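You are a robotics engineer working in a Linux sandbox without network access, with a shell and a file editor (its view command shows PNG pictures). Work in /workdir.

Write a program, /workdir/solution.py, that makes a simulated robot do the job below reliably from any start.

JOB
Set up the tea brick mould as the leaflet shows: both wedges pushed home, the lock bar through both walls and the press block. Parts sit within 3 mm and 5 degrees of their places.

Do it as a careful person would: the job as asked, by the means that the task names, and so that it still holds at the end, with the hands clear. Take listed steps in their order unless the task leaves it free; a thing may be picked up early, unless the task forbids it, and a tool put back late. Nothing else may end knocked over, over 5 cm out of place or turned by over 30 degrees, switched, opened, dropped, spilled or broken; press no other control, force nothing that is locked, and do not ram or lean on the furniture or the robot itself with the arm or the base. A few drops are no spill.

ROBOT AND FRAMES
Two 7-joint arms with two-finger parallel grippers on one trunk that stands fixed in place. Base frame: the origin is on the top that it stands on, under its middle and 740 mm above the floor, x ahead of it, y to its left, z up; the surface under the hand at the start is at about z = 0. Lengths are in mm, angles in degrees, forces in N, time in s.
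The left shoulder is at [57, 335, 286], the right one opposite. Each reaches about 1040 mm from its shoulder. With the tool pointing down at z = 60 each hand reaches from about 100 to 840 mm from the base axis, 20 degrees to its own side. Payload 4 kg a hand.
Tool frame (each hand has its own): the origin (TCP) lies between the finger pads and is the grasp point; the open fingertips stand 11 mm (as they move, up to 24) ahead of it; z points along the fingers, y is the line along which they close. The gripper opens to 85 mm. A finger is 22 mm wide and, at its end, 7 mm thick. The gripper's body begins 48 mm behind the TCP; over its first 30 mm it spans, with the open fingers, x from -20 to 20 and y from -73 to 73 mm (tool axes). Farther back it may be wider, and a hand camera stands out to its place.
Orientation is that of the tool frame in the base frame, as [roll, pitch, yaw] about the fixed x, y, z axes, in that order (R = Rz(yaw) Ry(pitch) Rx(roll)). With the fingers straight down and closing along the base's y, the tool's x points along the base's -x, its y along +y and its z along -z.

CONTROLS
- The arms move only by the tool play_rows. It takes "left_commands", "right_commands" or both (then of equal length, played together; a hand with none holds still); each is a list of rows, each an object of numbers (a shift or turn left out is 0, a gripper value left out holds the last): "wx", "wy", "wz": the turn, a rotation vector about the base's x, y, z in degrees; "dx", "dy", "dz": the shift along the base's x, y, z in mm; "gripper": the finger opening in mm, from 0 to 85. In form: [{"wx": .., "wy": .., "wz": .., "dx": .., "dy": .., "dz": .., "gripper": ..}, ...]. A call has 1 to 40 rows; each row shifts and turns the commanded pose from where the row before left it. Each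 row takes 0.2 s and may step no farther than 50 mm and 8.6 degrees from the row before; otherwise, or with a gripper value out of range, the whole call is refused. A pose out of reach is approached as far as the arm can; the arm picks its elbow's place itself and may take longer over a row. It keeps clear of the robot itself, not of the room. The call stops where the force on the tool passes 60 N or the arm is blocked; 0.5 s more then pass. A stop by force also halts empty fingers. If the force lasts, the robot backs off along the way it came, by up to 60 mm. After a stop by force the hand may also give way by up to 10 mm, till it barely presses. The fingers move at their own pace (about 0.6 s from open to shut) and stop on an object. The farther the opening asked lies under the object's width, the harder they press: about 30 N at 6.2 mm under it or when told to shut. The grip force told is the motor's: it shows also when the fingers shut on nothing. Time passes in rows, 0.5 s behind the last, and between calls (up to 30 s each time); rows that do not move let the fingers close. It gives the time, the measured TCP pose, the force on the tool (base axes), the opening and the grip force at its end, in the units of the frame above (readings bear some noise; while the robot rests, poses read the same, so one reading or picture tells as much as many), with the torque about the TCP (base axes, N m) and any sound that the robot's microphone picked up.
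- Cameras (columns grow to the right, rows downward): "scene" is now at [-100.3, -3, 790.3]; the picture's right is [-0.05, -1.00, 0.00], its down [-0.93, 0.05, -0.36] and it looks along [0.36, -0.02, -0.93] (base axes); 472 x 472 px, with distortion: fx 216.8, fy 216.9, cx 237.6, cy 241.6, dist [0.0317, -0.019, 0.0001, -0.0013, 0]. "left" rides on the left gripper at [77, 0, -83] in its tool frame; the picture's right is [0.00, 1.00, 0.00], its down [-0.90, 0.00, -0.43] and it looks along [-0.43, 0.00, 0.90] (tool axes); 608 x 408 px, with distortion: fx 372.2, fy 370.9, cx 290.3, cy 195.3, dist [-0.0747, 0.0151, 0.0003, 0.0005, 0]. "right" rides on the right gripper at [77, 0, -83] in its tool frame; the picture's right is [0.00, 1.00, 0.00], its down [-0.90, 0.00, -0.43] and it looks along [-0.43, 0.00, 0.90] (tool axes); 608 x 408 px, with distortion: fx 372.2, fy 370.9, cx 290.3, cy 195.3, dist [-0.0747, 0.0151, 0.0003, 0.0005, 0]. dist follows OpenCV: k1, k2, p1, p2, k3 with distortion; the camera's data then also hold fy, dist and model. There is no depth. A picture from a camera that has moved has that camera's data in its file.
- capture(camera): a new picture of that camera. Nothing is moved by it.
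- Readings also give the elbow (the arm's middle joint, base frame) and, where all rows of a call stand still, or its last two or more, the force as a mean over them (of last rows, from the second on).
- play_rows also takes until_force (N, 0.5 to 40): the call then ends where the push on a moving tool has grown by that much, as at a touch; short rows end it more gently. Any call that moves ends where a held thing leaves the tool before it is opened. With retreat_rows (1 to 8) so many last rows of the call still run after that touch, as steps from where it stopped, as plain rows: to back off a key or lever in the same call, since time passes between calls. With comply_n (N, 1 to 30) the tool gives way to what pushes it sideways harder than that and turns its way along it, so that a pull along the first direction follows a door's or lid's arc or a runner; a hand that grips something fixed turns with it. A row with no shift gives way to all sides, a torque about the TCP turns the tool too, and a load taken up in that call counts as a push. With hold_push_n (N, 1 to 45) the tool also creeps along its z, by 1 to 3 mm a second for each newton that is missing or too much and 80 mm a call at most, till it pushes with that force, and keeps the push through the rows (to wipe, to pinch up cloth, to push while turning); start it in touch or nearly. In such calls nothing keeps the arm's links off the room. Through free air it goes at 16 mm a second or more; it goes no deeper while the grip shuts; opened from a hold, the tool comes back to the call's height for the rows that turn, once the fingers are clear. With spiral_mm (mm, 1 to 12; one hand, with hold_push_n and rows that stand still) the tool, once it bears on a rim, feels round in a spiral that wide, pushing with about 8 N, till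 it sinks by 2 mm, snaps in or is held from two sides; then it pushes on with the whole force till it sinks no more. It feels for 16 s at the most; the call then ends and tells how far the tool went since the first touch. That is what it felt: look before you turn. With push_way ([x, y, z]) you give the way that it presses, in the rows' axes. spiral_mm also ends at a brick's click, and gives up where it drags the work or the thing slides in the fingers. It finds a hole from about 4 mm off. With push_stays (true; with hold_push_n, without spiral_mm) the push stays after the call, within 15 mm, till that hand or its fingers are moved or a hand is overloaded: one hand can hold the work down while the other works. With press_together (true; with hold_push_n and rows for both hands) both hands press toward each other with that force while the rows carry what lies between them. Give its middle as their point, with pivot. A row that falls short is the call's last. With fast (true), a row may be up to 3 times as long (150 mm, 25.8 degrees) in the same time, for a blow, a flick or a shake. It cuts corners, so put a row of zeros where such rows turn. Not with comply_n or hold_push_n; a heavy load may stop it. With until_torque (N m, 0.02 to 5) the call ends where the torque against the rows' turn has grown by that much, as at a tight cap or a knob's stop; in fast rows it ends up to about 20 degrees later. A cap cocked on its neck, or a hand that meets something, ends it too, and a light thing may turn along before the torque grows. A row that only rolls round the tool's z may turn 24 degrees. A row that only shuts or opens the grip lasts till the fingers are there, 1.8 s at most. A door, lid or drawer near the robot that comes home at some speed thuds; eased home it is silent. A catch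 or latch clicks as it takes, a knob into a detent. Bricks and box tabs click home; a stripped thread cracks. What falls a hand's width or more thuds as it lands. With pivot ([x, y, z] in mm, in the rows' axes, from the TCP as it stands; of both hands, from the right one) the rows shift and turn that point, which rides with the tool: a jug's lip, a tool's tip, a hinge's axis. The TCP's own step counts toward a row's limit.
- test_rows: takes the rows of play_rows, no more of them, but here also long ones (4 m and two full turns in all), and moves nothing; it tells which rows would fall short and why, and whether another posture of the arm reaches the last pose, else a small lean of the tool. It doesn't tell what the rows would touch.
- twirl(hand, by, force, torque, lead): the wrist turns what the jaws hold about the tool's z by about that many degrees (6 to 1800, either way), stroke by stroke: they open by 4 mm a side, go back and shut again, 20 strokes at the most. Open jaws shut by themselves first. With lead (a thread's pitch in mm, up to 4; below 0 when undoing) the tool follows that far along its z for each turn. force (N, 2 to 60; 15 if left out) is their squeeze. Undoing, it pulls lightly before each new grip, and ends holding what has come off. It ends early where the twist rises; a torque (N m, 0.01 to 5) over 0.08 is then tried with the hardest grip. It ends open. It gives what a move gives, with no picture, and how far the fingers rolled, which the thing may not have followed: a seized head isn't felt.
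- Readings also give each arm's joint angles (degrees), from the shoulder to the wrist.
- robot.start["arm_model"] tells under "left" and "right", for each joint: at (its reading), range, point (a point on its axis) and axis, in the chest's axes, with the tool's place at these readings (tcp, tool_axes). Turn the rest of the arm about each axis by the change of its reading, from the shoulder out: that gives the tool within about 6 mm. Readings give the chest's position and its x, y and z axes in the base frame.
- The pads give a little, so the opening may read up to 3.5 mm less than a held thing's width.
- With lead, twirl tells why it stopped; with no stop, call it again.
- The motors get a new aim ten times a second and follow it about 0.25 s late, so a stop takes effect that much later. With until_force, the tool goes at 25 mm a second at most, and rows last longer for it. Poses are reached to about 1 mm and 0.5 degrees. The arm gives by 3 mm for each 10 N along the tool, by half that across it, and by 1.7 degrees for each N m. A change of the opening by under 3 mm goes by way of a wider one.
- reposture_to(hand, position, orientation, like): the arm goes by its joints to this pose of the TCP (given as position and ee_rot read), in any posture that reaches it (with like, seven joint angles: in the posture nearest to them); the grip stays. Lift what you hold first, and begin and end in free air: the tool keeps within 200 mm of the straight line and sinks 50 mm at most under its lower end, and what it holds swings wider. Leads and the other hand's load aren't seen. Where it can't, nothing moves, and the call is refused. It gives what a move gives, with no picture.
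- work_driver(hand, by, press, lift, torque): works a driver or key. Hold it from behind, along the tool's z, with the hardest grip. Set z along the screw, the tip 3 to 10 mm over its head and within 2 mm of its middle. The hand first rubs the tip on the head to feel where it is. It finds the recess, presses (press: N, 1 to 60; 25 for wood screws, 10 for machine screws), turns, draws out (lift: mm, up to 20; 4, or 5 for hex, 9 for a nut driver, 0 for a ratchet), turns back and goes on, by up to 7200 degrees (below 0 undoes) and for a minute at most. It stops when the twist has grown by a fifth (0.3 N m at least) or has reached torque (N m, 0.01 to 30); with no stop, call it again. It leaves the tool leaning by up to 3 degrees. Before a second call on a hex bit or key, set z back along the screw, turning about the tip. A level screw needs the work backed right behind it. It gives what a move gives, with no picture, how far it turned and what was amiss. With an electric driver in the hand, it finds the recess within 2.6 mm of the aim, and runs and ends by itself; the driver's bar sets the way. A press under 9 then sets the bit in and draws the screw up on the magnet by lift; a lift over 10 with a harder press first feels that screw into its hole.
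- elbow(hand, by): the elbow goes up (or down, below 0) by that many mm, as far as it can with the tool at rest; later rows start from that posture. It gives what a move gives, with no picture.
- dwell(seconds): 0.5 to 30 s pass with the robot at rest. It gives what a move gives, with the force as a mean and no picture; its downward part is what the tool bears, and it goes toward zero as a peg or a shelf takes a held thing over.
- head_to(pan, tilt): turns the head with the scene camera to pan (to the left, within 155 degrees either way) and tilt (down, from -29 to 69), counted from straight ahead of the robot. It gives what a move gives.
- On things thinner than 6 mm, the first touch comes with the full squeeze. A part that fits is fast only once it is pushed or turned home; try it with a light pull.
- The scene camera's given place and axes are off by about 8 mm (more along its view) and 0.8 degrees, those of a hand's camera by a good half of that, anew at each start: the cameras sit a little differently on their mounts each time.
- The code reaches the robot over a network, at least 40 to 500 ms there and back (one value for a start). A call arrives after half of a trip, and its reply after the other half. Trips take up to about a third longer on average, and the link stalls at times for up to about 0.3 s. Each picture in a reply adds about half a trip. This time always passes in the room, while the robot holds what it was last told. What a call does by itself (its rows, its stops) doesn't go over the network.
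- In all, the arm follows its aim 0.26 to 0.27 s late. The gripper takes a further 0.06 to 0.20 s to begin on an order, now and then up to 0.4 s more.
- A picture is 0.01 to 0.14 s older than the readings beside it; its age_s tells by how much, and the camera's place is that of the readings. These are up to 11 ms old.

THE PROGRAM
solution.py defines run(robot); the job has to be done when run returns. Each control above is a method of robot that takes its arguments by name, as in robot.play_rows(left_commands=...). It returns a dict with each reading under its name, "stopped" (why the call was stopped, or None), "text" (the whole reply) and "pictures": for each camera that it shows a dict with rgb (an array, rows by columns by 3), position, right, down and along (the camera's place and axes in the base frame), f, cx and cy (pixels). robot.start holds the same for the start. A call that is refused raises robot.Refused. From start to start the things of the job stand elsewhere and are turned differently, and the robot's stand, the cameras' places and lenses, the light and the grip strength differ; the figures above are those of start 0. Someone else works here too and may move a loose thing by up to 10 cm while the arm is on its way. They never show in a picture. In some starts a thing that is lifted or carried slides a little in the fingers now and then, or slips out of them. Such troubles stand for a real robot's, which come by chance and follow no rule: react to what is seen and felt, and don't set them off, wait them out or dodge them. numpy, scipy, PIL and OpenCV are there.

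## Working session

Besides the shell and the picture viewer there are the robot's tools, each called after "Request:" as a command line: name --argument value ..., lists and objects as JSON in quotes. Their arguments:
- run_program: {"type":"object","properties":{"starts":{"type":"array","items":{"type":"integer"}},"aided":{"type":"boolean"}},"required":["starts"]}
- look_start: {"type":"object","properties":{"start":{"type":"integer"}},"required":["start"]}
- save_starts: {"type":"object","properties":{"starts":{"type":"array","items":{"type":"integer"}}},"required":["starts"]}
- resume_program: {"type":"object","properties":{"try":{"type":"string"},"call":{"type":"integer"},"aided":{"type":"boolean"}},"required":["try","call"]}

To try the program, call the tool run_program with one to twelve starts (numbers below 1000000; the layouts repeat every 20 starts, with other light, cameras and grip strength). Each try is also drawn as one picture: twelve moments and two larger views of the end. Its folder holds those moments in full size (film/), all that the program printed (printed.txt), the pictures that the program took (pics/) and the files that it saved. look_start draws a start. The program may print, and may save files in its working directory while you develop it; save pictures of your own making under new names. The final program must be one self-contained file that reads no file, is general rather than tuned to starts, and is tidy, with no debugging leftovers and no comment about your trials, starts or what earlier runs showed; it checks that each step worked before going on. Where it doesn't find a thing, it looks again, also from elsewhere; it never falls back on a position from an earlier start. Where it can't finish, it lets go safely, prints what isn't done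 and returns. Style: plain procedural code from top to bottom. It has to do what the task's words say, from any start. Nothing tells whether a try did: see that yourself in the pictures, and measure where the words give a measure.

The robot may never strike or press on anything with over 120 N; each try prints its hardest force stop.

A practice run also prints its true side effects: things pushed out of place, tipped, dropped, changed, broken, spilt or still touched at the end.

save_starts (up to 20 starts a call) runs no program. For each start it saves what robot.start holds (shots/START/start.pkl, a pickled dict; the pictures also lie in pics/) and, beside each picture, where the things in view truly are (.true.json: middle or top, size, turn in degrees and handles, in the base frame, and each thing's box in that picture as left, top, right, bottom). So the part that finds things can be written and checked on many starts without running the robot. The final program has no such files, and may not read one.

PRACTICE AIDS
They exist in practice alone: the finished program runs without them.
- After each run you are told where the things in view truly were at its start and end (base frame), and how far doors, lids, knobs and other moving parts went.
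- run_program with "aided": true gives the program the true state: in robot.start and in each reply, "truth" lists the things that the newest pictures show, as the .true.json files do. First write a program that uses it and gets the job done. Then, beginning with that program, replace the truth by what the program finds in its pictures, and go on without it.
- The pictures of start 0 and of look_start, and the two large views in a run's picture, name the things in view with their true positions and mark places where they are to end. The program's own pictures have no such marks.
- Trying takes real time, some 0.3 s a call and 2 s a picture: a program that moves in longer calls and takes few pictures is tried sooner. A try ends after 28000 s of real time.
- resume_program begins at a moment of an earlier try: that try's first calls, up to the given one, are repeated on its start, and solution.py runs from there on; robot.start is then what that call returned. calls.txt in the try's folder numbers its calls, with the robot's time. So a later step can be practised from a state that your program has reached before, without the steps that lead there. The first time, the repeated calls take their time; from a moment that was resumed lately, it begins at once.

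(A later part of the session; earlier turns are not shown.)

```bash
cd /workdir && ls && wc -l src/*.py dev/*.py && cat src/a_shapes.py src/b_fit.py
```

```text
build.py
dev
dump.py
lg.sh
pics
runs
shots
solution.py
src
start0
  198 src/a_shapes.py
  163 src/b_fit.py
  149 src/c_find.py
  225 src/d_arm.py
   89 src/e_survey.py
   80 src/f_plan.py
  134 src/g_steps.py
   24 dev/data.py
   53 dev/debug.py
   21 dev/g1.py
   98 dev/geo.py
   13 dev/kin.py
   71 dev/lib0.py
   18 dev/m2.py
   72 dev/measure.py
    8 dev/sheet.py
   11 dev/t1.py
   35 dev/t2.py
   26 dev/t3.py
   17 dev/t4.py
    4 dev/t5.py
 1509 total
"""Set up the tea brick mould: plate, long walls, short walls, wedges, press block, lock bar.

Poses are 4x4 matrices, lengths are in mm and angles in degrees. Each thing is a dict with its
kind and its pose; a part's own frame has x along its length and the origin under its middle.
"""
import itertools

import cv2
import numpy as np
from numpy.linalg import inv, norm
from scipy.spatial import ConvexHull
from scipy.spatial.transform import Rotation

HANDS = ('left', 'right')
TABLE = -0.2
SHAPES = {}
STATE = {}


class Setback(Exception):
    """A step did not work out, and may be tried again."""


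# ---------------------------------------------------------------- poses

def frame(x=0, y=0, z=0, yaw=0, pitch=0, roll=0):
    pose = np.eye(4)
    pose[:3, :3] = Rotation.from_euler('xyz', [roll, pitch, yaw], degrees=True).as_matrix()
    pose[:3, 3] = x, y, z
    return pose


def moved(pose, shift, turn=(0, 0, 0)):
    """The pose shifted, and turned about its own origin, along the base's axes."""
    out = pose.copy()
    out[:3, :3] = Rotation.from_rotvec(turn, degrees=True).as_matrix() @ pose[:3, :3]
    out[:3, 3] += shift
    return out


def raised(pose, height):
    out = pose.copy()
    out[2, 3] += height
    return out


def difference(start, end):
    """The shift and the turn (a rotation vector) that take one pose to another."""
    turn = Rotation.from_matrix(end[:3, :3] @ start[:3, :3].T).as_rotvec(degrees=True)
    return end[:3, 3] - start[:3, 3], turn


def apply(pose, points):
    return points @ pose[:3, :3].T + pose[:3, 3]


def unit(vectors):
    return vectors / np.maximum(norm(vectors, axis=-1, keepdims=True), 1e-9)


def wrap(angle):
    return (angle + 180) % 360 - 180


# ---------------------------------------------------------------- shapes

def box(x0, x1, y0, y1, z0, z1):
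    return np.array(list(itertools.product((x0, x1), (y0, y1), (z0, z1))), float)


def mirrored(axis, solids):
    return solids + [solid * np.where(np.arange(3) == axis, -1, 1) for solid in solids]


def part_solids():
    """Each kind of part as a list of convex solids with eight corners."""
    lug = box(-20.9, 20.9, 57, 68, 17.6, 37.8)
    lug[[0, 4], 1] = 54.7
    bed_ends = mirrored(0, [box(65.8, 85.1, 26.4, 42.6, 9.5, 17.6), box(20.9, 27.3, 43.2, 68, 17.6, 37.8)])
    bed_side = [box(-85.1, 85.1, 21, 26.4, 9.5, 17.6), box(-85.1, 85.1, 42.6, 70.1, 9.5, 17.6), lug]
    wedge = box(-19.9, 19.9, -8.05, 8.05, 0, 37.8)
    wedge[[2, 6], 1] = 3.05
    bar_tip = box(59.2, 65, -4.95, 4.95, 0, 9.9)
    bar_tip[4:] = box(65, 65, -2.85, 2.85, 2.1, 7.8)[4:]
    return {
        'bed': [box(-85.1, 85.1, -70.1, 70.1, 0, 9.5), box(-36, 36, -21, 21, 9.5, 14.6)]
        + mirrored(0, [box(36, 85.1, -21, 21, 9.5, 17.6)]) + mirrored(1, bed_side + bed_ends),
        'plate': [box(-41.3, 41.3, -26.2, 26.2, 2.6, 10.65), box(-35.3, 35.3, -20.3, 20.3, 0, 2.6)],
        'long wall': [box(-6, 6, -7.4, 7.4, 0, 51.4), box(-6, 6, -7.4, 7.4, 62.9, 71.8)] + mirrored(0, [
            box(6, 41.55, -7.4, 7.4, 0, 71.8), box(41.55, 54.85, -7.4, 7.4, 0, 8.6),
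            box(41.55, 54.85, -2.5, 7.4, 8.6, 71.8), box(54.85, 64.9, -7.4, 7.4, 0, 71.8)]),
        'short wall': [box(-31.3, 31.3, -5.95, 5.95, 0, 35.8)],
        'wedge': [wedge],
        'press block': [box(-41.1, 41.1, -26.2, 26.2, 0, 13.5), box(-6, 6, -6.85, 6.85, 13.5, 21),
                        box(-6, 6, -6.85, 6.85, 33.2, 61.8)] + mirrored(0, [box(6, 53.9, -6.85, 6.85, 13.5, 61.8)]),
        'lock bar': [box(-59.2, 59.2, -4.95, 4.95, 0, 9.9)] + mirrored(0, [bar_tip])}


def face_planes(solids):
    """Outward normal and offset of the six faces of each solid."""
    corners = np.array(solids)[:, [(0, 1, 3, 2), (4, 6, 7, 5), (0, 4, 5, 1), (2, 3, 7, 6), (0, 2, 6, 4), (1, 5, 7, 3)]]
    middles = corners.mean(2)
    normals = unit(np.cross(corners[:, :, 2] - corners[:, :, 0], corners[:, :, 3] - corners[:, :, 1]))
    normals *= np.sign((normals * (middles - middles.mean(1, keepdims=True))).sum(2))[..., None]
    return normals, (normals * middles).sum(2)


def edge_samples(solids, spacing):
    """Points along the real edges of a shape: position, direction and the way out into the air."""
    normals, offsets = face_planes(solids)
    angles = (np.arange(16) + 0.5) * np.pi / 8
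    samples = {}
    for solid, a, bit in itertools.product(solids, range(8), (1, 2, 4)):
        if a & bit:
            continue
        span = solid[a | bit] - solid[a]
        way = unit(span)
        side = unit(np.cross(way, np.eye(3)[np.argmin(abs(way))]))
        ring = np.outer(np.cos(angles), side) + np.outer(np.sin(angles), np.cross(way, side))
        count = max(1, round(norm(span) / spacing))
        for point in solid[a] + np.outer((np.arange(count) + 0.5) / count, span):
            inside = ((normals @ (point + 0.2 * ring).T) <= offsets[..., None]).all(1).any(0)
            if inside.sum() % 8:
                samples[tuple(np.round(point))] = point, way, unit(ring[~inside].sum(0))
    return np.array(list(samples.values())).transpose(1, 0, 2)


def surface_points(solids, spacing):
    points = []
    for solid in solids:
        steps = [np.linspace(0, 1, int(norm(solid[bit] - solid[0]) / spacing) + 2) for bit in (4, 2, 1)]
        grid = np.stack(np.meshgrid(*steps), -1).reshape(-1, 1, 3)
        grid = grid[((grid == 0) | (grid == 1)).any((1, 2))]
        points.append(np.where(box(0, 1, 0, 1, 0, 1), grid, 1 - grid).prod(2) @ solid)
    return np.vstack(points)


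def resting_poses(corners, weight_centre):
    """The ways in which a shape can rest on the table, upright first."""
    rests = []
    for plane in sorted(ConvexHull(corners).equations, key=lambda plane: plane[2]):
        if all(plane[:3] @ rest[2, :3] > -0.99 for rest in rests):
            rest = np.eye(4)
            rest[:3, :3] = Rotation.align_vectors([[0, 0, -1]], [plane[:3]])[0].as_matrix()
            rest[:3, 3] = *-(rest[:2, :3] @ weight_centre), TABLE - plane[3]
            lying = apply(rest, corners)
            footprint = cv2.convexHull(lying[lying[:, 2] < TABLE + 0.1, :2].astype(np.float32))
            if cv2.pointPolygonTest(footprint, (0, 0), True) > 2:
                rests.append(rest)
    return rests


def build_shapes():
    for kind, solids in part_solids().items():
        corners = np.vstack(solids)
        volumes = [np.ptp(solid, axis=0).prod() for solid in solids]
        centre = np.average([solid.mean(0) for solid in solids], axis=0, weights=volumes)
        SHAPES[kind] = dict(solids=solids, corners=corners, centre=centre, planes=face_planes(solids),
                            edges=edge_samples(solids, 3 if kind == 'bed' else 2),
                            surface=surface_points(solids, 6), rests=resting_poses(corners, centre))


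def centre_of(thing):
    return apply(thing['pose'], SHAPES[thing['kind']]['centre'])


def middle_of(thing):
    corners = SHAPES[thing['kind']]['corners']
    return apply(thing['pose'], (corners.min(0) + corners.max(0)) / 2)


def overlaps(thing, other):
    """Whether one thing reaches well into the other."""
    normals, offsets = SHAPES[other['kind']]['planes']
    points = apply(inv(other['pose']) @ thing['pose'], SHAPES[thing['kind']]['surface'])
    deep = (normals @ points.T < offsets[..., None] - 2).all(1).any()
    return deep or norm(centre_of(thing) - centre_of(other)) < 12


def finger_reach(opening):
    """How far the fingertips stand ahead of the TCP."""
    return np.sqrt(57.15 ** 2 - (opening / 2 - 5.3) ** 2) - 32.4


def hand_boxes(opening):
    """The hand as boxes in the tool frame (x, y and z ranges); each stands for itself and its mirror image in y."""
    half, tip = opening / 2, finger_reach(opening)
    return np.array([(-11, 11, half, half + 7, tip - 38, tip),
                     (-8, 8, half, half + 13.5, tip - 38, tip - 5),
                     (-14, 14, half + 3, half + 34, tip - 55, tip - 36),
                     (-19.5, 19.5, min(half, 10), max(66, half + 33), -90, tip - 55),
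                     (-20, 20, 0, 45, -80, -48),
                     (-38, 38, 0, 40, -200, -80),
                     (-46, 46, 0, 46, -350, -200),
                     (62, 100, 0, 16, -115, -80),
                     (35, 90, 0, 50, -165, -115)])


# ---------------------------------------------------------------- measuring by edges

NOMINAL_MOUNT = frame(76.9, 0, -83, pitch=-25.5) @ frame(yaw=90)
ON_TABLE = (20, 20, 0.02, 0.01, 0.01, 20)


def make_view(picture, hand, tool, opening):
    rgb = np.asarray(picture['rgb'], np.float32)
    smooth = cv2.GaussianBlur(rgb, (0, 0), 0.7)
    grain = np.median(norm(smooth[:, 1:] - smooth[:, :-1], axis=2))
    return dict(hand=hand, tool=tool, opening=opening, image=smooth, faint=max(2.0, 1.6 * grain),
                focal=np.array([picture['f'], picture['fy']]), middle=np.array([picture['cx'], picture['cy']]),
                distortion=np.array(picture['dist'], float))


def camera_of(view):
    return view['tool'] @ STATE['mount'][view['hand']]


def project(view, points):
    """Pixel positions of points of the base frame; far outside the picture for those behind the camera."""
    local = apply(inv(camera_of(view)), points)
    x, y = np.clip(local[:, :2] / np.maximum(local[:, 2:], 1), -1.5, 1.5).T
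    k1, k2, p1, p2, k3 = view['distortion']
    r = x * x + y * y
    radial = 1 + r * (k1 + r * (k2 + r * k3))
    bent = np.stack([x * radial + 2 * p1 * x * y + p2 * (r + 2 * x * x),
                     y * radial + 2 * p2 * x * y + p1 * (r + 2 * y * y)], 1)
    return bent * view['focal'] + view['middle']


def in_picture(view, pixels, border=5):
    return ((pixels > border) & (pixels < np.array(view['image'].shape[1::-1]) - 1 - border)).all(1)


def sample(image, pixels):
    pixels = pixels.astype(np.float32)
    return cv2.remap(image, pixels[..., 0], pixels[..., 1], cv2.INTER_CUBIC, borderMode=cv2.BORDER_REPLICATE)


def hidden(planes, pose, eye, points):
    """Which points lie behind a shape, seen from the eye."""
    normals, offsets = planes
    eye, points = apply(inv(pose), eye), apply(inv(pose), points)
    rates = normals @ (points - eye).T
    crossings = (offsets - normals @ eye)[..., None] / np.where(abs(rates) < 1e-9, 1e-9, rates)
    enter = np.where(rates < 0, crossings, 0).max(1, initial=0)
    leave = np.where(rates < 0, 1, crossings).min(1, initial=1)
    return (enter < leave).any(0)


def behind_fingers(view, points):
    grown = hand_boxes(view['opening'])[:4] + [-1.5, 1.5, -1, 2, -1, 1.5]
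    planes = face_planes(mirrored(1, [box(*limits) for limits in grown]))
    return hidden(planes, view['tool'], camera_of(view)[:3, 3], points)


def visible_edges(view, thing, others):
    """The thing's edge points that the camera can see: base position, pixel, and the pixel direction across."""
    points, ways, outs = SHAPES[thing['kind']]['edges']
    eye = camera_of(view)[:3, 3]
    lifted = apply(thing['pose'], points + 0.1 * outs)
    keep = np.flatnonzero(in_picture(view, project(view, lifted)))
    keep = keep[~behind_fingers(view, lifted[keep])]
    sight = unit(centre_of(thing) - eye)
    for other in [thing] + [other for other in others if other is not thing]:
        if norm(np.cross(centre_of(other) - eye, sight)) < 190:
            keep = keep[~hidden(SHAPES[other['kind']]['planes'], other['pose'], eye, lifted[keep])]
    world = apply(thing['pose'], points[keep])
    pixels = project(view, world)
    along = unit(project(view, apply(thing['pose'], points[keep] + ways[keep])) - pixels)
    return world, pixels, along[:, ::-1] * [1, -1]


def nearest_edges(view, pixels, across, width):
    """Look across each expected edge for a real one: its offset in pixels, and how clear it is (0 to 1)."""
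    steps = np.arange(-width - 1.5, width + 1.51, 0.5)
    lines = pixels[:, None] + steps[:, None] * across[:, None]
    along = (across[:, ::-1] * [1, -1])[:, None]
    profile = np.mean([sample(view['image'], lines + shift * along) for shift in (-1.5, 0, 1.5)], axis=0)
    slope = norm(profile[:, 2:] - profile[:, :-2], axis=2)
    before, here, after = slope[:, :-2], slope[:, 1:-1], slope[:, 2:]
    steps = steps[2:-2]
    merit = np.where((here >= before) & (here > after), np.sqrt(here) * np.exp(-0.5 * (steps / width) ** 2), 0)
    best = np.arange(len(merit)), merit.argmax(1)
    bend = np.minimum(before[best] - 2 * here[best] + after[best], -1e-6)
    offsets = steps[best[1]] + np.clip(0.25 * (before[best] - after[best]) / bend, -0.5, 0.5)
    return offsets, np.clip((here[best] / view['faint'] - 1) / 2, 0, 1) * (merit[best] > 0)


def best_shift(view, pixels, across, reach):
    """The shift of up to `reach` pixels that lays most of the expected edges on real ones."""
    if 'slopes' not in view:
        down, right = np.gradient(cv2.GaussianBlur(view['image'], (0, 0), 1), axis=(0, 1))
        view['slopes'] = np.stack([right, down], -1) / view['faint']
    steps = np.arange(-reach, reach + 1, 2)
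    shifts = np.stack(np.meshgrid(steps, steps), -1).reshape(-1, 2)
    some = slice(None, None, len(pixels) // 200 + 1)
    u, v = np.clip(pixels[some] + shifts[:, None] + 0.5, 0, np.array(view['image'].shape[1::-1]) - 1).astype(int).T
    slope = norm((view['slopes'][v, u] * across[some, None, None]).sum(3), axis=2)
    return shifts[np.argmax(np.tanh(slope / 3).mean(0) * (1 - 0.15 * norm(shifts, axis=1) / reach))]


def motion_rates(gradients, points, about):
    """How pixel offsets change with a small shift (mm) and turn (degrees) in the frame `about`."""
    turning = np.radians(np.cross(points - about[:3, 3], gradients))
    return np.hstack([gradients @ about[:3, :3], turning @ about[:3, :3]])


def small_motion(step):
    return moved(np.eye(4), step[:3], step[3:])


def fit(views, things, spread, others=(), axes=np.eye(4), widths=(5, 3, 2, 1.5), reach=0, calibrate=False):
    """Move the things till their edges lie on those in the pictures.

    `spread` tells how far off each may be: three shifts and three turns along `axes`.
    `reach` is how many pixels away they are first sought. With `calibrate`, the mounts of the hand cameras are fitted too.
    """
    spreads = np.concatenate([spread] * len(things) + [(6, 6, 6, 1, 1, 1)] * len(HANDS))
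    total = np.zeros(len(spreads))
    for width in widths:
        pivots = [moved(axes, centre_of(thing) - axes[:3, 3]) for thing in things]
        rates, offsets, weights = [np.zeros((0, len(total)))], [[]], [[]]
        for view, (index, thing) in itertools.product(views, enumerate(things)):
            world, pixels, across = visible_edges(view, thing, [*things, *others])
            if len(world) < 5:
                continue
            shift = best_shift(view, pixels, across, reach) if reach else np.zeros(2)
            offset, clear = nearest_edges(view, pixels + shift, across, width)
            gradients = np.stack([((project(view, world + way) - pixels) * across).sum(1) for way in np.eye(3)], 1)
            rate = np.zeros((len(world), len(total) // 6, 6))
            rate[:, index] = motion_rates(gradients, world, pivots[index])
            if calibrate:
                rate[:, len(things) + HANDS.index(view['hand'])] = -motion_rates(gradients, world, camera_of(view))
            rates.append(rate.reshape(len(world), -1))
            offsets.append(offset + across @ shift)
            weights.append(clear)
        rates, offsets, weights = np.vstack(rates), np.concatenate(offsets), np.concatenate(weights)
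        step = np.zeros(len(total))
        for scale in np.geomspace(width + reach, max(0.4, width / 5), 6):
            trust = weights / (1 + ((offsets - rates @ step) / scale) ** 2) ** 2
            step = np.linalg.solve(rates.T * trust @ rates + np.diag(spreads ** -2.0),
                                   rates.T * trust @ offsets - total / spreads ** 2)
        total, reach = total + step, 0
        step = step.reshape(-1, 6)
        for thing, pivot, change in zip(things, pivots, step):
            thing['pose'] = pivot @ small_motion(change) @ inv(pivot) @ thing['pose']
        for hand, change in zip(HANDS, step[len(things):]):
            STATE['mount'][hand] = STATE['mount'][hand] @ small_motion(change)


def agreement(views, thing, others=()):
    """The share of a thing's expected edges that the pictures do show."""
    shown = []
    for view in views:
        world, pixels, across = visible_edges(view, thing, others)
        if len(world):
            offset, clear = nearest_edges(view, pixels, across, 1.5)
            shown.extend(np.minimum(2 * clear, 1) * np.exp(-0.5 * (offset / 0.8) ** 2))
    return sum(shown) / (len(shown) + 5)
```

```bash
cd /workdir && cat src/c_find.py src/d_arm.py
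```

```text
# ---------------------------------------------------------------- finding things by colour and outline

# Colour against the mat's, in logarithms: the range of red over blue, of green over both, and of brightness.
COLOURS = {'mat': ((-0.09, 0.09), (-0.03, 0.025), (-1.0, 0.22)),
           'paper': ((0.14, 0.45), (-0.05, 0.04), (0.05, 1.2)),
           'bed': ((0.05, 0.36), (0.035, 0.12), (-1.6, -0.1)),
           'plate': ((0.55, 1.25), (0.115, 0.24), (-0.7, 0.8)),
           'long wall': ((0.4, 1.0), (-0.035, 0.035), (-1.3, 0.3)),
           'short wall': ((0.4, 1.0), (-0.035, 0.035), (-1.3, 0.3)),
           'wedge': ((0.1, 0.95), (-0.17, -0.045), (-1.7, 0.3)),
           'press block': ((0.45, 1.0), (0.04, 0.115), (-0.8, 0.6)),
           'lock bar': ((0.14, 0.45), (-0.04, 0.03), (-0.4, 1.0))}
CELL = 5
FLOOR_PLAN = np.stack(np.meshgrid(np.arange(-100, 760, CELL), np.arange(-1000, 1000, CELL), [TABLE], indexing='ij'), -1)[:, :, 0]


def colour_share(view, name):
    """For each pixel, from 0 to 1, how well it has the named colour. The bluest large area is the mat."""
    if 'tones' not in view:
        red, green, blue = np.log(view['image'] + 4).transpose(2, 0, 1)
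        tones = np.stack([red - blue, green - (red + blue) / 2, green], -1)
        lit = tones[green > np.log(70)]
        mat = lit[abs(lit[:, 0] - np.percentile(lit[:, 0], 15)) < 0.06]
        view['tones'] = tones - np.median(mat, axis=0)
    if name not in view:
        low, high = np.transpose(COLOURS[name])
        beyond = np.maximum(low - view['tones'], view['tones'] - high) / (0.06, 0.015, 0.15)
        view[name] = np.clip(1 - beyond.max(2), 0, 1).astype(np.float32)
    return view[name]


def point_at(view, pixel, height):
    """The point at that height which the camera sees at the pixel."""
    flat = cv2.undistortPoints(np.array([[(pixel - view['middle']) / view['focal']]]), np.eye(3), view['distortion'])
    camera = camera_of(view)
    sight = camera[:3, :3] @ [*flat[0, 0], 1]
    return camera[:3, 3] + sight * (height - camera[2, 3]) / sight[2]


def outline(view, thing, corner, size):
    """Masks of the thing and of a ring around it, in a window of the picture."""
    mask = np.zeros(size, np.uint8)
    pixels = project(view, apply(thing['pose'], SHAPES[thing['kind']]['corners'])) - corner
    for solid in np.round(pixels * 16).astype(np.int32).reshape(-1, 8, 2):
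        cv2.fillConvexPoly(mask, cv2.convexHull(solid), 1, shift=4)
    return mask, cv2.dilate(mask, np.ones((9, 9), np.uint8)) - mask


def best_outline(view, likeness, kind, rest, pixel, yaws):
    """Near the pixel, the yaw and pixel at which the outline of a resting part fits best, and how well."""
    shape = SHAPES[kind]
    place = point_at(view, pixel, apply(rest, shape['centre'])[2])
    scale = view['focal'][0] / (camera_of(view)[2, 3] - 60)
    radius = int(scale * 1.1 * norm(shape['corners'] - shape['centre'], axis=1).max()) + 6
    slack = radius // 3
    u, v = np.clip(pixel, 0, np.array(likeness.shape[::-1]) - 1)
    window = np.pad(likeness, radius + slack)[v:, u:][:2 * (radius + slack) + 1, :2 * (radius + slack) + 1]
    results = []
    for yaw in yaws:
        thing = dict(kind=kind, pose=frame(*place[:2], 0, yaw) @ rest)
        mask, ring = outline(view, thing, pixel - radius, (2 * radius + 1,) * 2)
        pattern = (mask / (mask.sum() + 1) - 0.7 * ring / (ring.sum() + 1)).astype(np.float32)
        _, score, _, shift = cv2.minMaxLoc(cv2.matchTemplate(window, pattern, cv2.TM_CCORR))
        results.append((score, yaw, np.add((u - slack, v - slack), shift)))
    return max(results, key=lambda result: result[0])


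def guesses(view, kind, rests, known):
    """Rough poses, with their merit, at which that kind of part may lie on a patch of its colour."""
    shape = SHAPES[kind]
    colour = colour_share(view, kind).copy()
    likeness = (colour + 1 - colour_share(view, 'mat')) / 2
    for thing in known:
        colour[outline(view, thing, (0, 0), colour.shape)[0] > 0] = 0
    patches = (cv2.GaussianBlur(colour, (0, 0), 3 if kind == 'bed' else 1.2) > 0.45).astype(np.uint8)
    _, _, stats, middles = cv2.connectedComponentsWithStats(patches)
    size = np.sort(np.ptp(shape['corners'], axis=0)) * view['focal'][0] / camera_of(view)[2, 3]
    fitting = (stats[:, 4] > 0.35 * size[0] * size[2]) & (stats[:, 2:4].max(1) < 2.5 * norm(size))
    found = []
    for middle, rest in itertools.product(middles[1:][fitting[1:]], rests):
        score, yaw, pixel = best_outline(view, likeness, kind, rest, middle.astype(int), range(0, 360, 12))
        if score > 0.35:
            score, yaw, pixel = best_outline(view, likeness, kind, rest, pixel, range(yaw - 9, yaw + 10, 3))
            x, y, _ = point_at(view, pixel, apply(rest, shape['centre'])[2])
            found.append((score, frame(x, y, 0, yaw) @ rest))
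    return found


def looks_right(views, thing):
    """How well, in its best picture, a thing has its own colour inside its outline and the mat around it."""
    best = 0
    for view in views:
        if in_picture(view, project(view, centre_of(thing)[None]))[0]:
            mask, ring = outline(view, thing, (0, 0), view['image'].shape[:2])
            own, around = (colour_share(view, name)[area > 0].sum() / (area.sum() + 1)
                           for name, area in ((thing['kind'], mask), ('mat', ring)))
            best = max(best, min(1, own / 0.5) * min(1, around / 0.7) ** 2)
    return best


def fit_either_way(views, thing, others, reach=0):
    """Fit a thing on the table as it is and turned end for end; keep the better, and tell how well it agrees."""
    results = []
    for turn in (0, 180) if thing['kind'] in ('long wall', 'wedge') else (0,):
        trial = dict(thing, pose=moved(thing['pose'], 0, (0, 0, turn)))
        trial['pose'][:2, 3] += (middle_of(thing) - middle_of(trial))[:2]
        fit(views, [trial], ON_TABLE, others, reach=reach)
        results.append((agreement(views, trial, others), trial['pose']))
    score, thing['pose'] = max(results, key=lambda result: result[0])
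    return score


def find(views, kind, count, known, toppled=False, least=0.58):
    """Up to `count` things of that kind that lie free on the mat and are not among the known ones."""
    rests = SHAPES[kind]['rests'] if toppled else SHAPES[kind]['rests'][:1]
    rough = sorted((guess for view in views for guess in guesses(view, kind, rests, known)), key=lambda guess: -guess[0])
    candidates = []
    for _, pose in rough[:25]:
        thing = dict(kind=kind, pose=pose)
        if not any(overlaps(thing, other) for other in known):
            edges = fit_either_way(views, thing, known)
            candidates.append((edges * looks_right(views, thing), thing))
    found = []
    for score, thing in sorted(candidates, key=lambda candidate: -candidate[0]):
        if score > least and len(found) < count and not any(overlaps(thing, other) for other in [*known, *found]):
            found.append(dict(thing, score=score))
    return found


def map_table(views):
    """Note where the mat is bare, and stand a steep ramp on the front edge of every leaflet."""
    cells = FLOOR_PLAN.reshape(-1, 3)
    bare, paper = np.zeros((2, *FLOOR_PLAN.shape[:2]), bool)
    for view in views:
        pixels = project(view, cells)
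        seen = in_picture(view, pixels).reshape(bare.shape)
        pixels = pixels.reshape(*bare.shape, 2)
        bare |= seen & (sample(colour_share(view, 'mat'), pixels) > 0.6)
        paper |= seen & (sample(colour_share(view, 'paper'), pixels) > 0.6)
    paper = cv2.morphologyEx(paper.astype(np.uint8), cv2.MORPH_CLOSE, np.ones((13, 13), np.uint8))
    paper = cv2.morphologyEx(paper & ~bare, cv2.MORPH_OPEN, np.ones((7, 13), np.uint8))
    paper[FLOOR_PLAN[..., 0] < 300] = 0
    columns = np.flatnonzero(paper.any(0))[::2]
    feet = FLOOR_PLAN[paper.argmax(0)[columns], columns] - (CELL / 2, 0, 0)
    ramp = [(0.45 * height, 0, height) for height in range(0, 280, 12)]
    STATE['leaflets'] = (feet[:, None] + ramp).reshape(-1, 3)
    STATE['bare'] = bare


# ---------------------------------------------------------------- reach and clearance

SHOULDERS = {'left': np.array([60, 330, 285.8]), 'right': np.array([60, -330, 285.8])}
SIDE = {'left': 1, 'right': -1}
UPPER_ARM, FOREARM, WRIST_TO_TCP = 420.8, 314.4, 309.4
DOWN = frame(roll=180)
HAND_MARGINS = np.array([0, 0, 0, 1, 2, 3, 5, 3, 3])


def wrist_of(hand, pose):
    return pose[:3, 3] - WRIST_TO_TCP * pose[:3, 2] - SHOULDERS[hand]


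def joints_for(hand, pose):
    """The joint angles that reach the pose with the elbow straight up; a stretched or folded arm if out of reach."""
    wrist = wrist_of(hand, pose)
    span = np.clip(norm(wrist), 110, UPPER_ARM + FOREARM - 0.01)
    bend = np.arccos((span ** 2 - UPPER_ARM ** 2 - FOREARM ** 2) / (2 * UPPER_ARM * FOREARM))
    swing = np.arctan2(wrist[1], wrist[0])
    lean = np.arccos(wrist[2] / norm(wrist)) - np.arctan2(FOREARM * np.sin(bend), UPPER_ARM + FOREARM * np.cos(bend))
    rest = frame(yaw=np.degrees(swing), pitch=np.degrees(lean + bend))[:3, :3].T @ pose[:3, :3] * [-1, -1, 1]
    sign = 1 if rest[0, 2] >= 0 else -1
    roll = np.arctan2(sign * rest[1, 2], sign * rest[0, 2])
    twist = np.arctan2(rest[1, 0] - rest[0, 1], rest[0, 0] + rest[1, 1]) - roll
    side = SIDE[hand]
    return wrap(np.degrees([-side * swing, lean, 0, bend, side * roll, sign * np.arccos(np.clip(rest[2, 2], -1, 1)), side * twist]))


def pose_for(hand, joints):
    swing, lean, _, bend, roll, tilt, twist = joints
    side = SIDE[hand]
    return (frame(*SHOULDERS[hand], -side * swing, lean) @ frame(z=UPPER_ARM, pitch=bend)
            @ frame(z=FOREARM, yaw=side * roll, pitch=tilt) @ frame(z=WRIST_TO_TCP, yaw=side * twist + 180))


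def leeway(hand, pose):
    """Degrees left to the nearest joint limit; below zero where the arm should not go."""
    joints = joints_for(hand, pose)
    return min(joints[3] - 14, 2 * (141 - joints[3]), 112 - abs(joints[5]),
               168 - abs(joints[6]), 168 - abs(wrap(joints[4] + joints[6])), 150 - abs(joints[0]))


def column(foot, head, radius):
    ring = radius * np.array([(np.cos(angle), np.sin(angle), 0) for angle in np.arange(16) * np.pi / 8])
    return (np.linspace(foot, head, int(norm(np.subtract(head, foot)) / 15) + 2)[:, None] + ring).reshape(-1, 3)


def obstacles(hand, without=()):
    """Surface points of all that the hand must keep clear of, and the margin that each asks for."""
    side = -SIDE[hand]
    robot = np.vstack([column((0, 0, 0), (0, 0, 110), 50), column((0, 0, 110), (-130, 0, 790), 22),
                       column((60, 330, 0), (60, 330, 340), 46), column((60, -330, 0), (60, -330, 340), 46),
                       column((60, 330 * side, 286), (155, 510 * side, 650), 50)])
    groups = [(robot, 20), (STATE['leaflets'], 6)]
    for thing in STATE['things']:
        if not any(thing is other for other in without):
            groups.append((apply(thing['pose'], SHAPES[thing['kind']]['surface']), 1.2 if thing.get('placed') else 4))
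    return np.vstack([points for points, _ in groups]), np.concatenate([[margin] * len(points) for points, margin in groups])


def box_clearance(boxes, extra, pose, around):
    """The least room left between boxes at a pose and the obstacles or the table, after their margins."""
    points, margins = around
    low, high = boxes[:, ::2], boxes[:, 1::2]
    local = apply(inv(pose), points)
    local[:, 1] = abs(local[:, 1])
    near = ((local > low.min(0) - 50) & (local < high.max(0) + 50)).all(1)
    gaps = norm(np.maximum(np.maximum(low[:, None] - local[near], local[near] - high[:, None]), 0), axis=2)
    up = pose[2, :3] * (1, -np.sign(pose[2, 1]), 1)
    heights = pose[2, 3] + np.minimum(low * up, high * up).sum(1) - TABLE - 1.2
    return min((gaps - margins[near] - extra[:, None]).min(initial=30), (heights - extra).min())


def clearance(pose, opening, around):
    return box_clearance(hand_boxes(opening), HAND_MARGINS, pose, around)


def load_clearance(kind, pose, around):
    corners = SHAPES[kind]['corners']
    bounds = np.stack([corners.min(0), corners.max(0)], 1).reshape(1, 6)
    return box_clearance(bounds, np.zeros(1), pose, around)


# ---------------------------------------------------------------- moving

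def command(control, **arguments):
    STATE['reply'] = getattr(STATE['robot'], control)(**arguments)
    return STATE['reply']


def reading(hand, name):
    return STATE['reply'][f'{hand}_{name}']


def tool_of(hand):
    roll, pitch, yaw = reading(hand, 'ee_rot')
    return frame(*reading(hand, 'position'), yaw, pitch, roll)


def look(hand):
    picture = STATE['robot'].capture(camera=hand)['pictures'][hand]
    return make_view(picture, hand, tool_of(hand), reading(hand, 'opening'))


def rows_between(start, end, pace):
    shift, turn = difference(start, end)
    count = int(max(norm(shift) / pace, norm(turn) / 7.5)) + 1
    return [dict(zip(('dx', 'dy', 'dz', 'wx', 'wy', 'wz'), map(float, np.r_[shift, turn] / count)))] * count


def follow_load(hand):
    """Carry the held part's pose along with the hand, and notice if the fingers have lost it."""
    load = STATE['load'].get(hand)
    if load:
        load['thing']['pose'] = tool_of(hand) @ load['in_hand']
        if reading(hand, 'opening') < load['width'] - 5:
            del STATE['load'][hand]
            raise Setback(f"the {load['thing']['kind']} slipped out of the fingers")


def play(hand, rows, **options):
    """Play any number of rows; tell why they were stopped, if they were."""
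    stopped = None
    while rows and not stopped:
        stopped = command('play_rows', **{hand + '_commands': rows[:40]}, **options)['stopped']
        rows = rows[40:]
    follow_load(hand)
    return stopped


def pause(count, **row):
    return [dict(row, dx=0)] * count


def line_to(hand, pose, pace=20, **options):
    return play(hand, rows_between(tool_of(hand), pose, pace) + pause(2), **options)


def set_fingers(hand, opening):
    play(hand, pause(3, gripper=float(opening)))


def settle(hand, pose, within=0.35):
    """Correct the hand's pose till it is close enough; tell how far off it stays."""
    for _ in range(6):
        shift, turn = difference(tool_of(hand), pose)
        error = max(norm(shift[:2]), abs(shift[2]) / 2, norm(turn))
        if error < within:
            break
        line_to(hand, pose, 5)
    return error


def route(hand, start, end, opening, load=None):
    """High poses between which the joints can swing freely on the way from start to end; None if there are none."""
    around = obstacles(hand, [load['thing']] if load else [])

    def room(pose):
        gap = clearance(pose, opening, around)
        return min(gap, load_clearance(load['thing']['kind'], pose @ load['in_hand'], around)) if load else gap

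    def free(stops, needed):
        for here, there in zip(stops, stops[1:]):
            here, there = joints_for(hand, here), joints_for(hand, there)
            steps = np.linspace(here, there, int(abs(here - there).max() / 3) + 2)
            if any(room(pose_for(hand, joints)) < needed for joints in steps):
                return False
        return True

    heights = (0, 120, 150, 180, 220, 280, 340, 400)
    for needed, height, detour in itertools.product((20, 8), heights, (0, -80, 80)):
        stops = [raised(pose, max(0, height - pose[2, 3])) for pose in (start, end)]
        while stops[0][2, 3] > start[2, 3] and leeway(hand, stops[0]) < 0:
            stops[0] = raised(stops[0], -10)
        while stops[1][2, 3] > end[2, 3] and leeway(hand, stops[1]) < 0:
            stops[1] = raised(stops[1], -10)
        if detour:
            middle = pose_for(hand, np.mean([joints_for(hand, stop) for stop in stops], axis=0))
            stops.insert(1, moved(middle, (detour, 0, max(0, height - middle[2, 3]))))
        if (not detour or leeway(hand, stops[1]) > 0) and free(stops, needed):
            return stops
    return None


def swing_to(hand, pose):
    """Go to a pose in free air by the joints, ending with the elbow straight up."""
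    angles = Rotation.from_matrix(pose[:3, :3]).as_euler('xyz', degrees=True)
    try:
        stopped = command('reposture_to', hand=hand, position=pose[:3, 3].tolist(), orientation=angles.tolist(),
                          like=joints_for(hand, pose).tolist())['stopped']
    except STATE['robot'].Refused as refusal:
        raise Setback(f'the {hand} arm cannot go there: {refusal}') from None
    follow_load(hand)
    if stopped:
        raise Setback(f'the {hand} hand was held up on its way')


def travel(hand, end, opening=None):
    """Take the hand, with what it holds, to a pose in free air."""
    if opening is not None and abs(opening - reading(hand, 'opening')) > 3:
        set_fingers(hand, opening)
    stops = route(hand, tool_of(hand), end, reading(hand, 'opening'), STATE['load'].get(hand))
    if stops is None:
        raise Setback(f'no free way for the {hand} hand')
    for stop, by_joints in [(stops[0], False), *((stop, True) for stop in stops[1:]), (end, False)]:
        if max(map(norm, difference(tool_of(hand), stop))) < 3:
            continue
        if by_joints:
            swing_to(hand, stop)
        elif line_to(hand, stop):
            raise Setback(f'the {hand} hand was held up on its way')
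    if max(map(norm, difference(tool_of(hand), end))) > 8:
        raise Setback(f'the {hand} hand did not arrive')


def parking_pose(hand):
    return frame(300, 760 * SIDE[hand], 380, 60 * SIDE[hand]) @ DOWN


def make_way_for(hand):
    other = HANDS[hand == 'left']
    if norm(difference(tool_of(other), parking_pose(other))[0]) > 30:
        travel(other, parking_pose(other))
```

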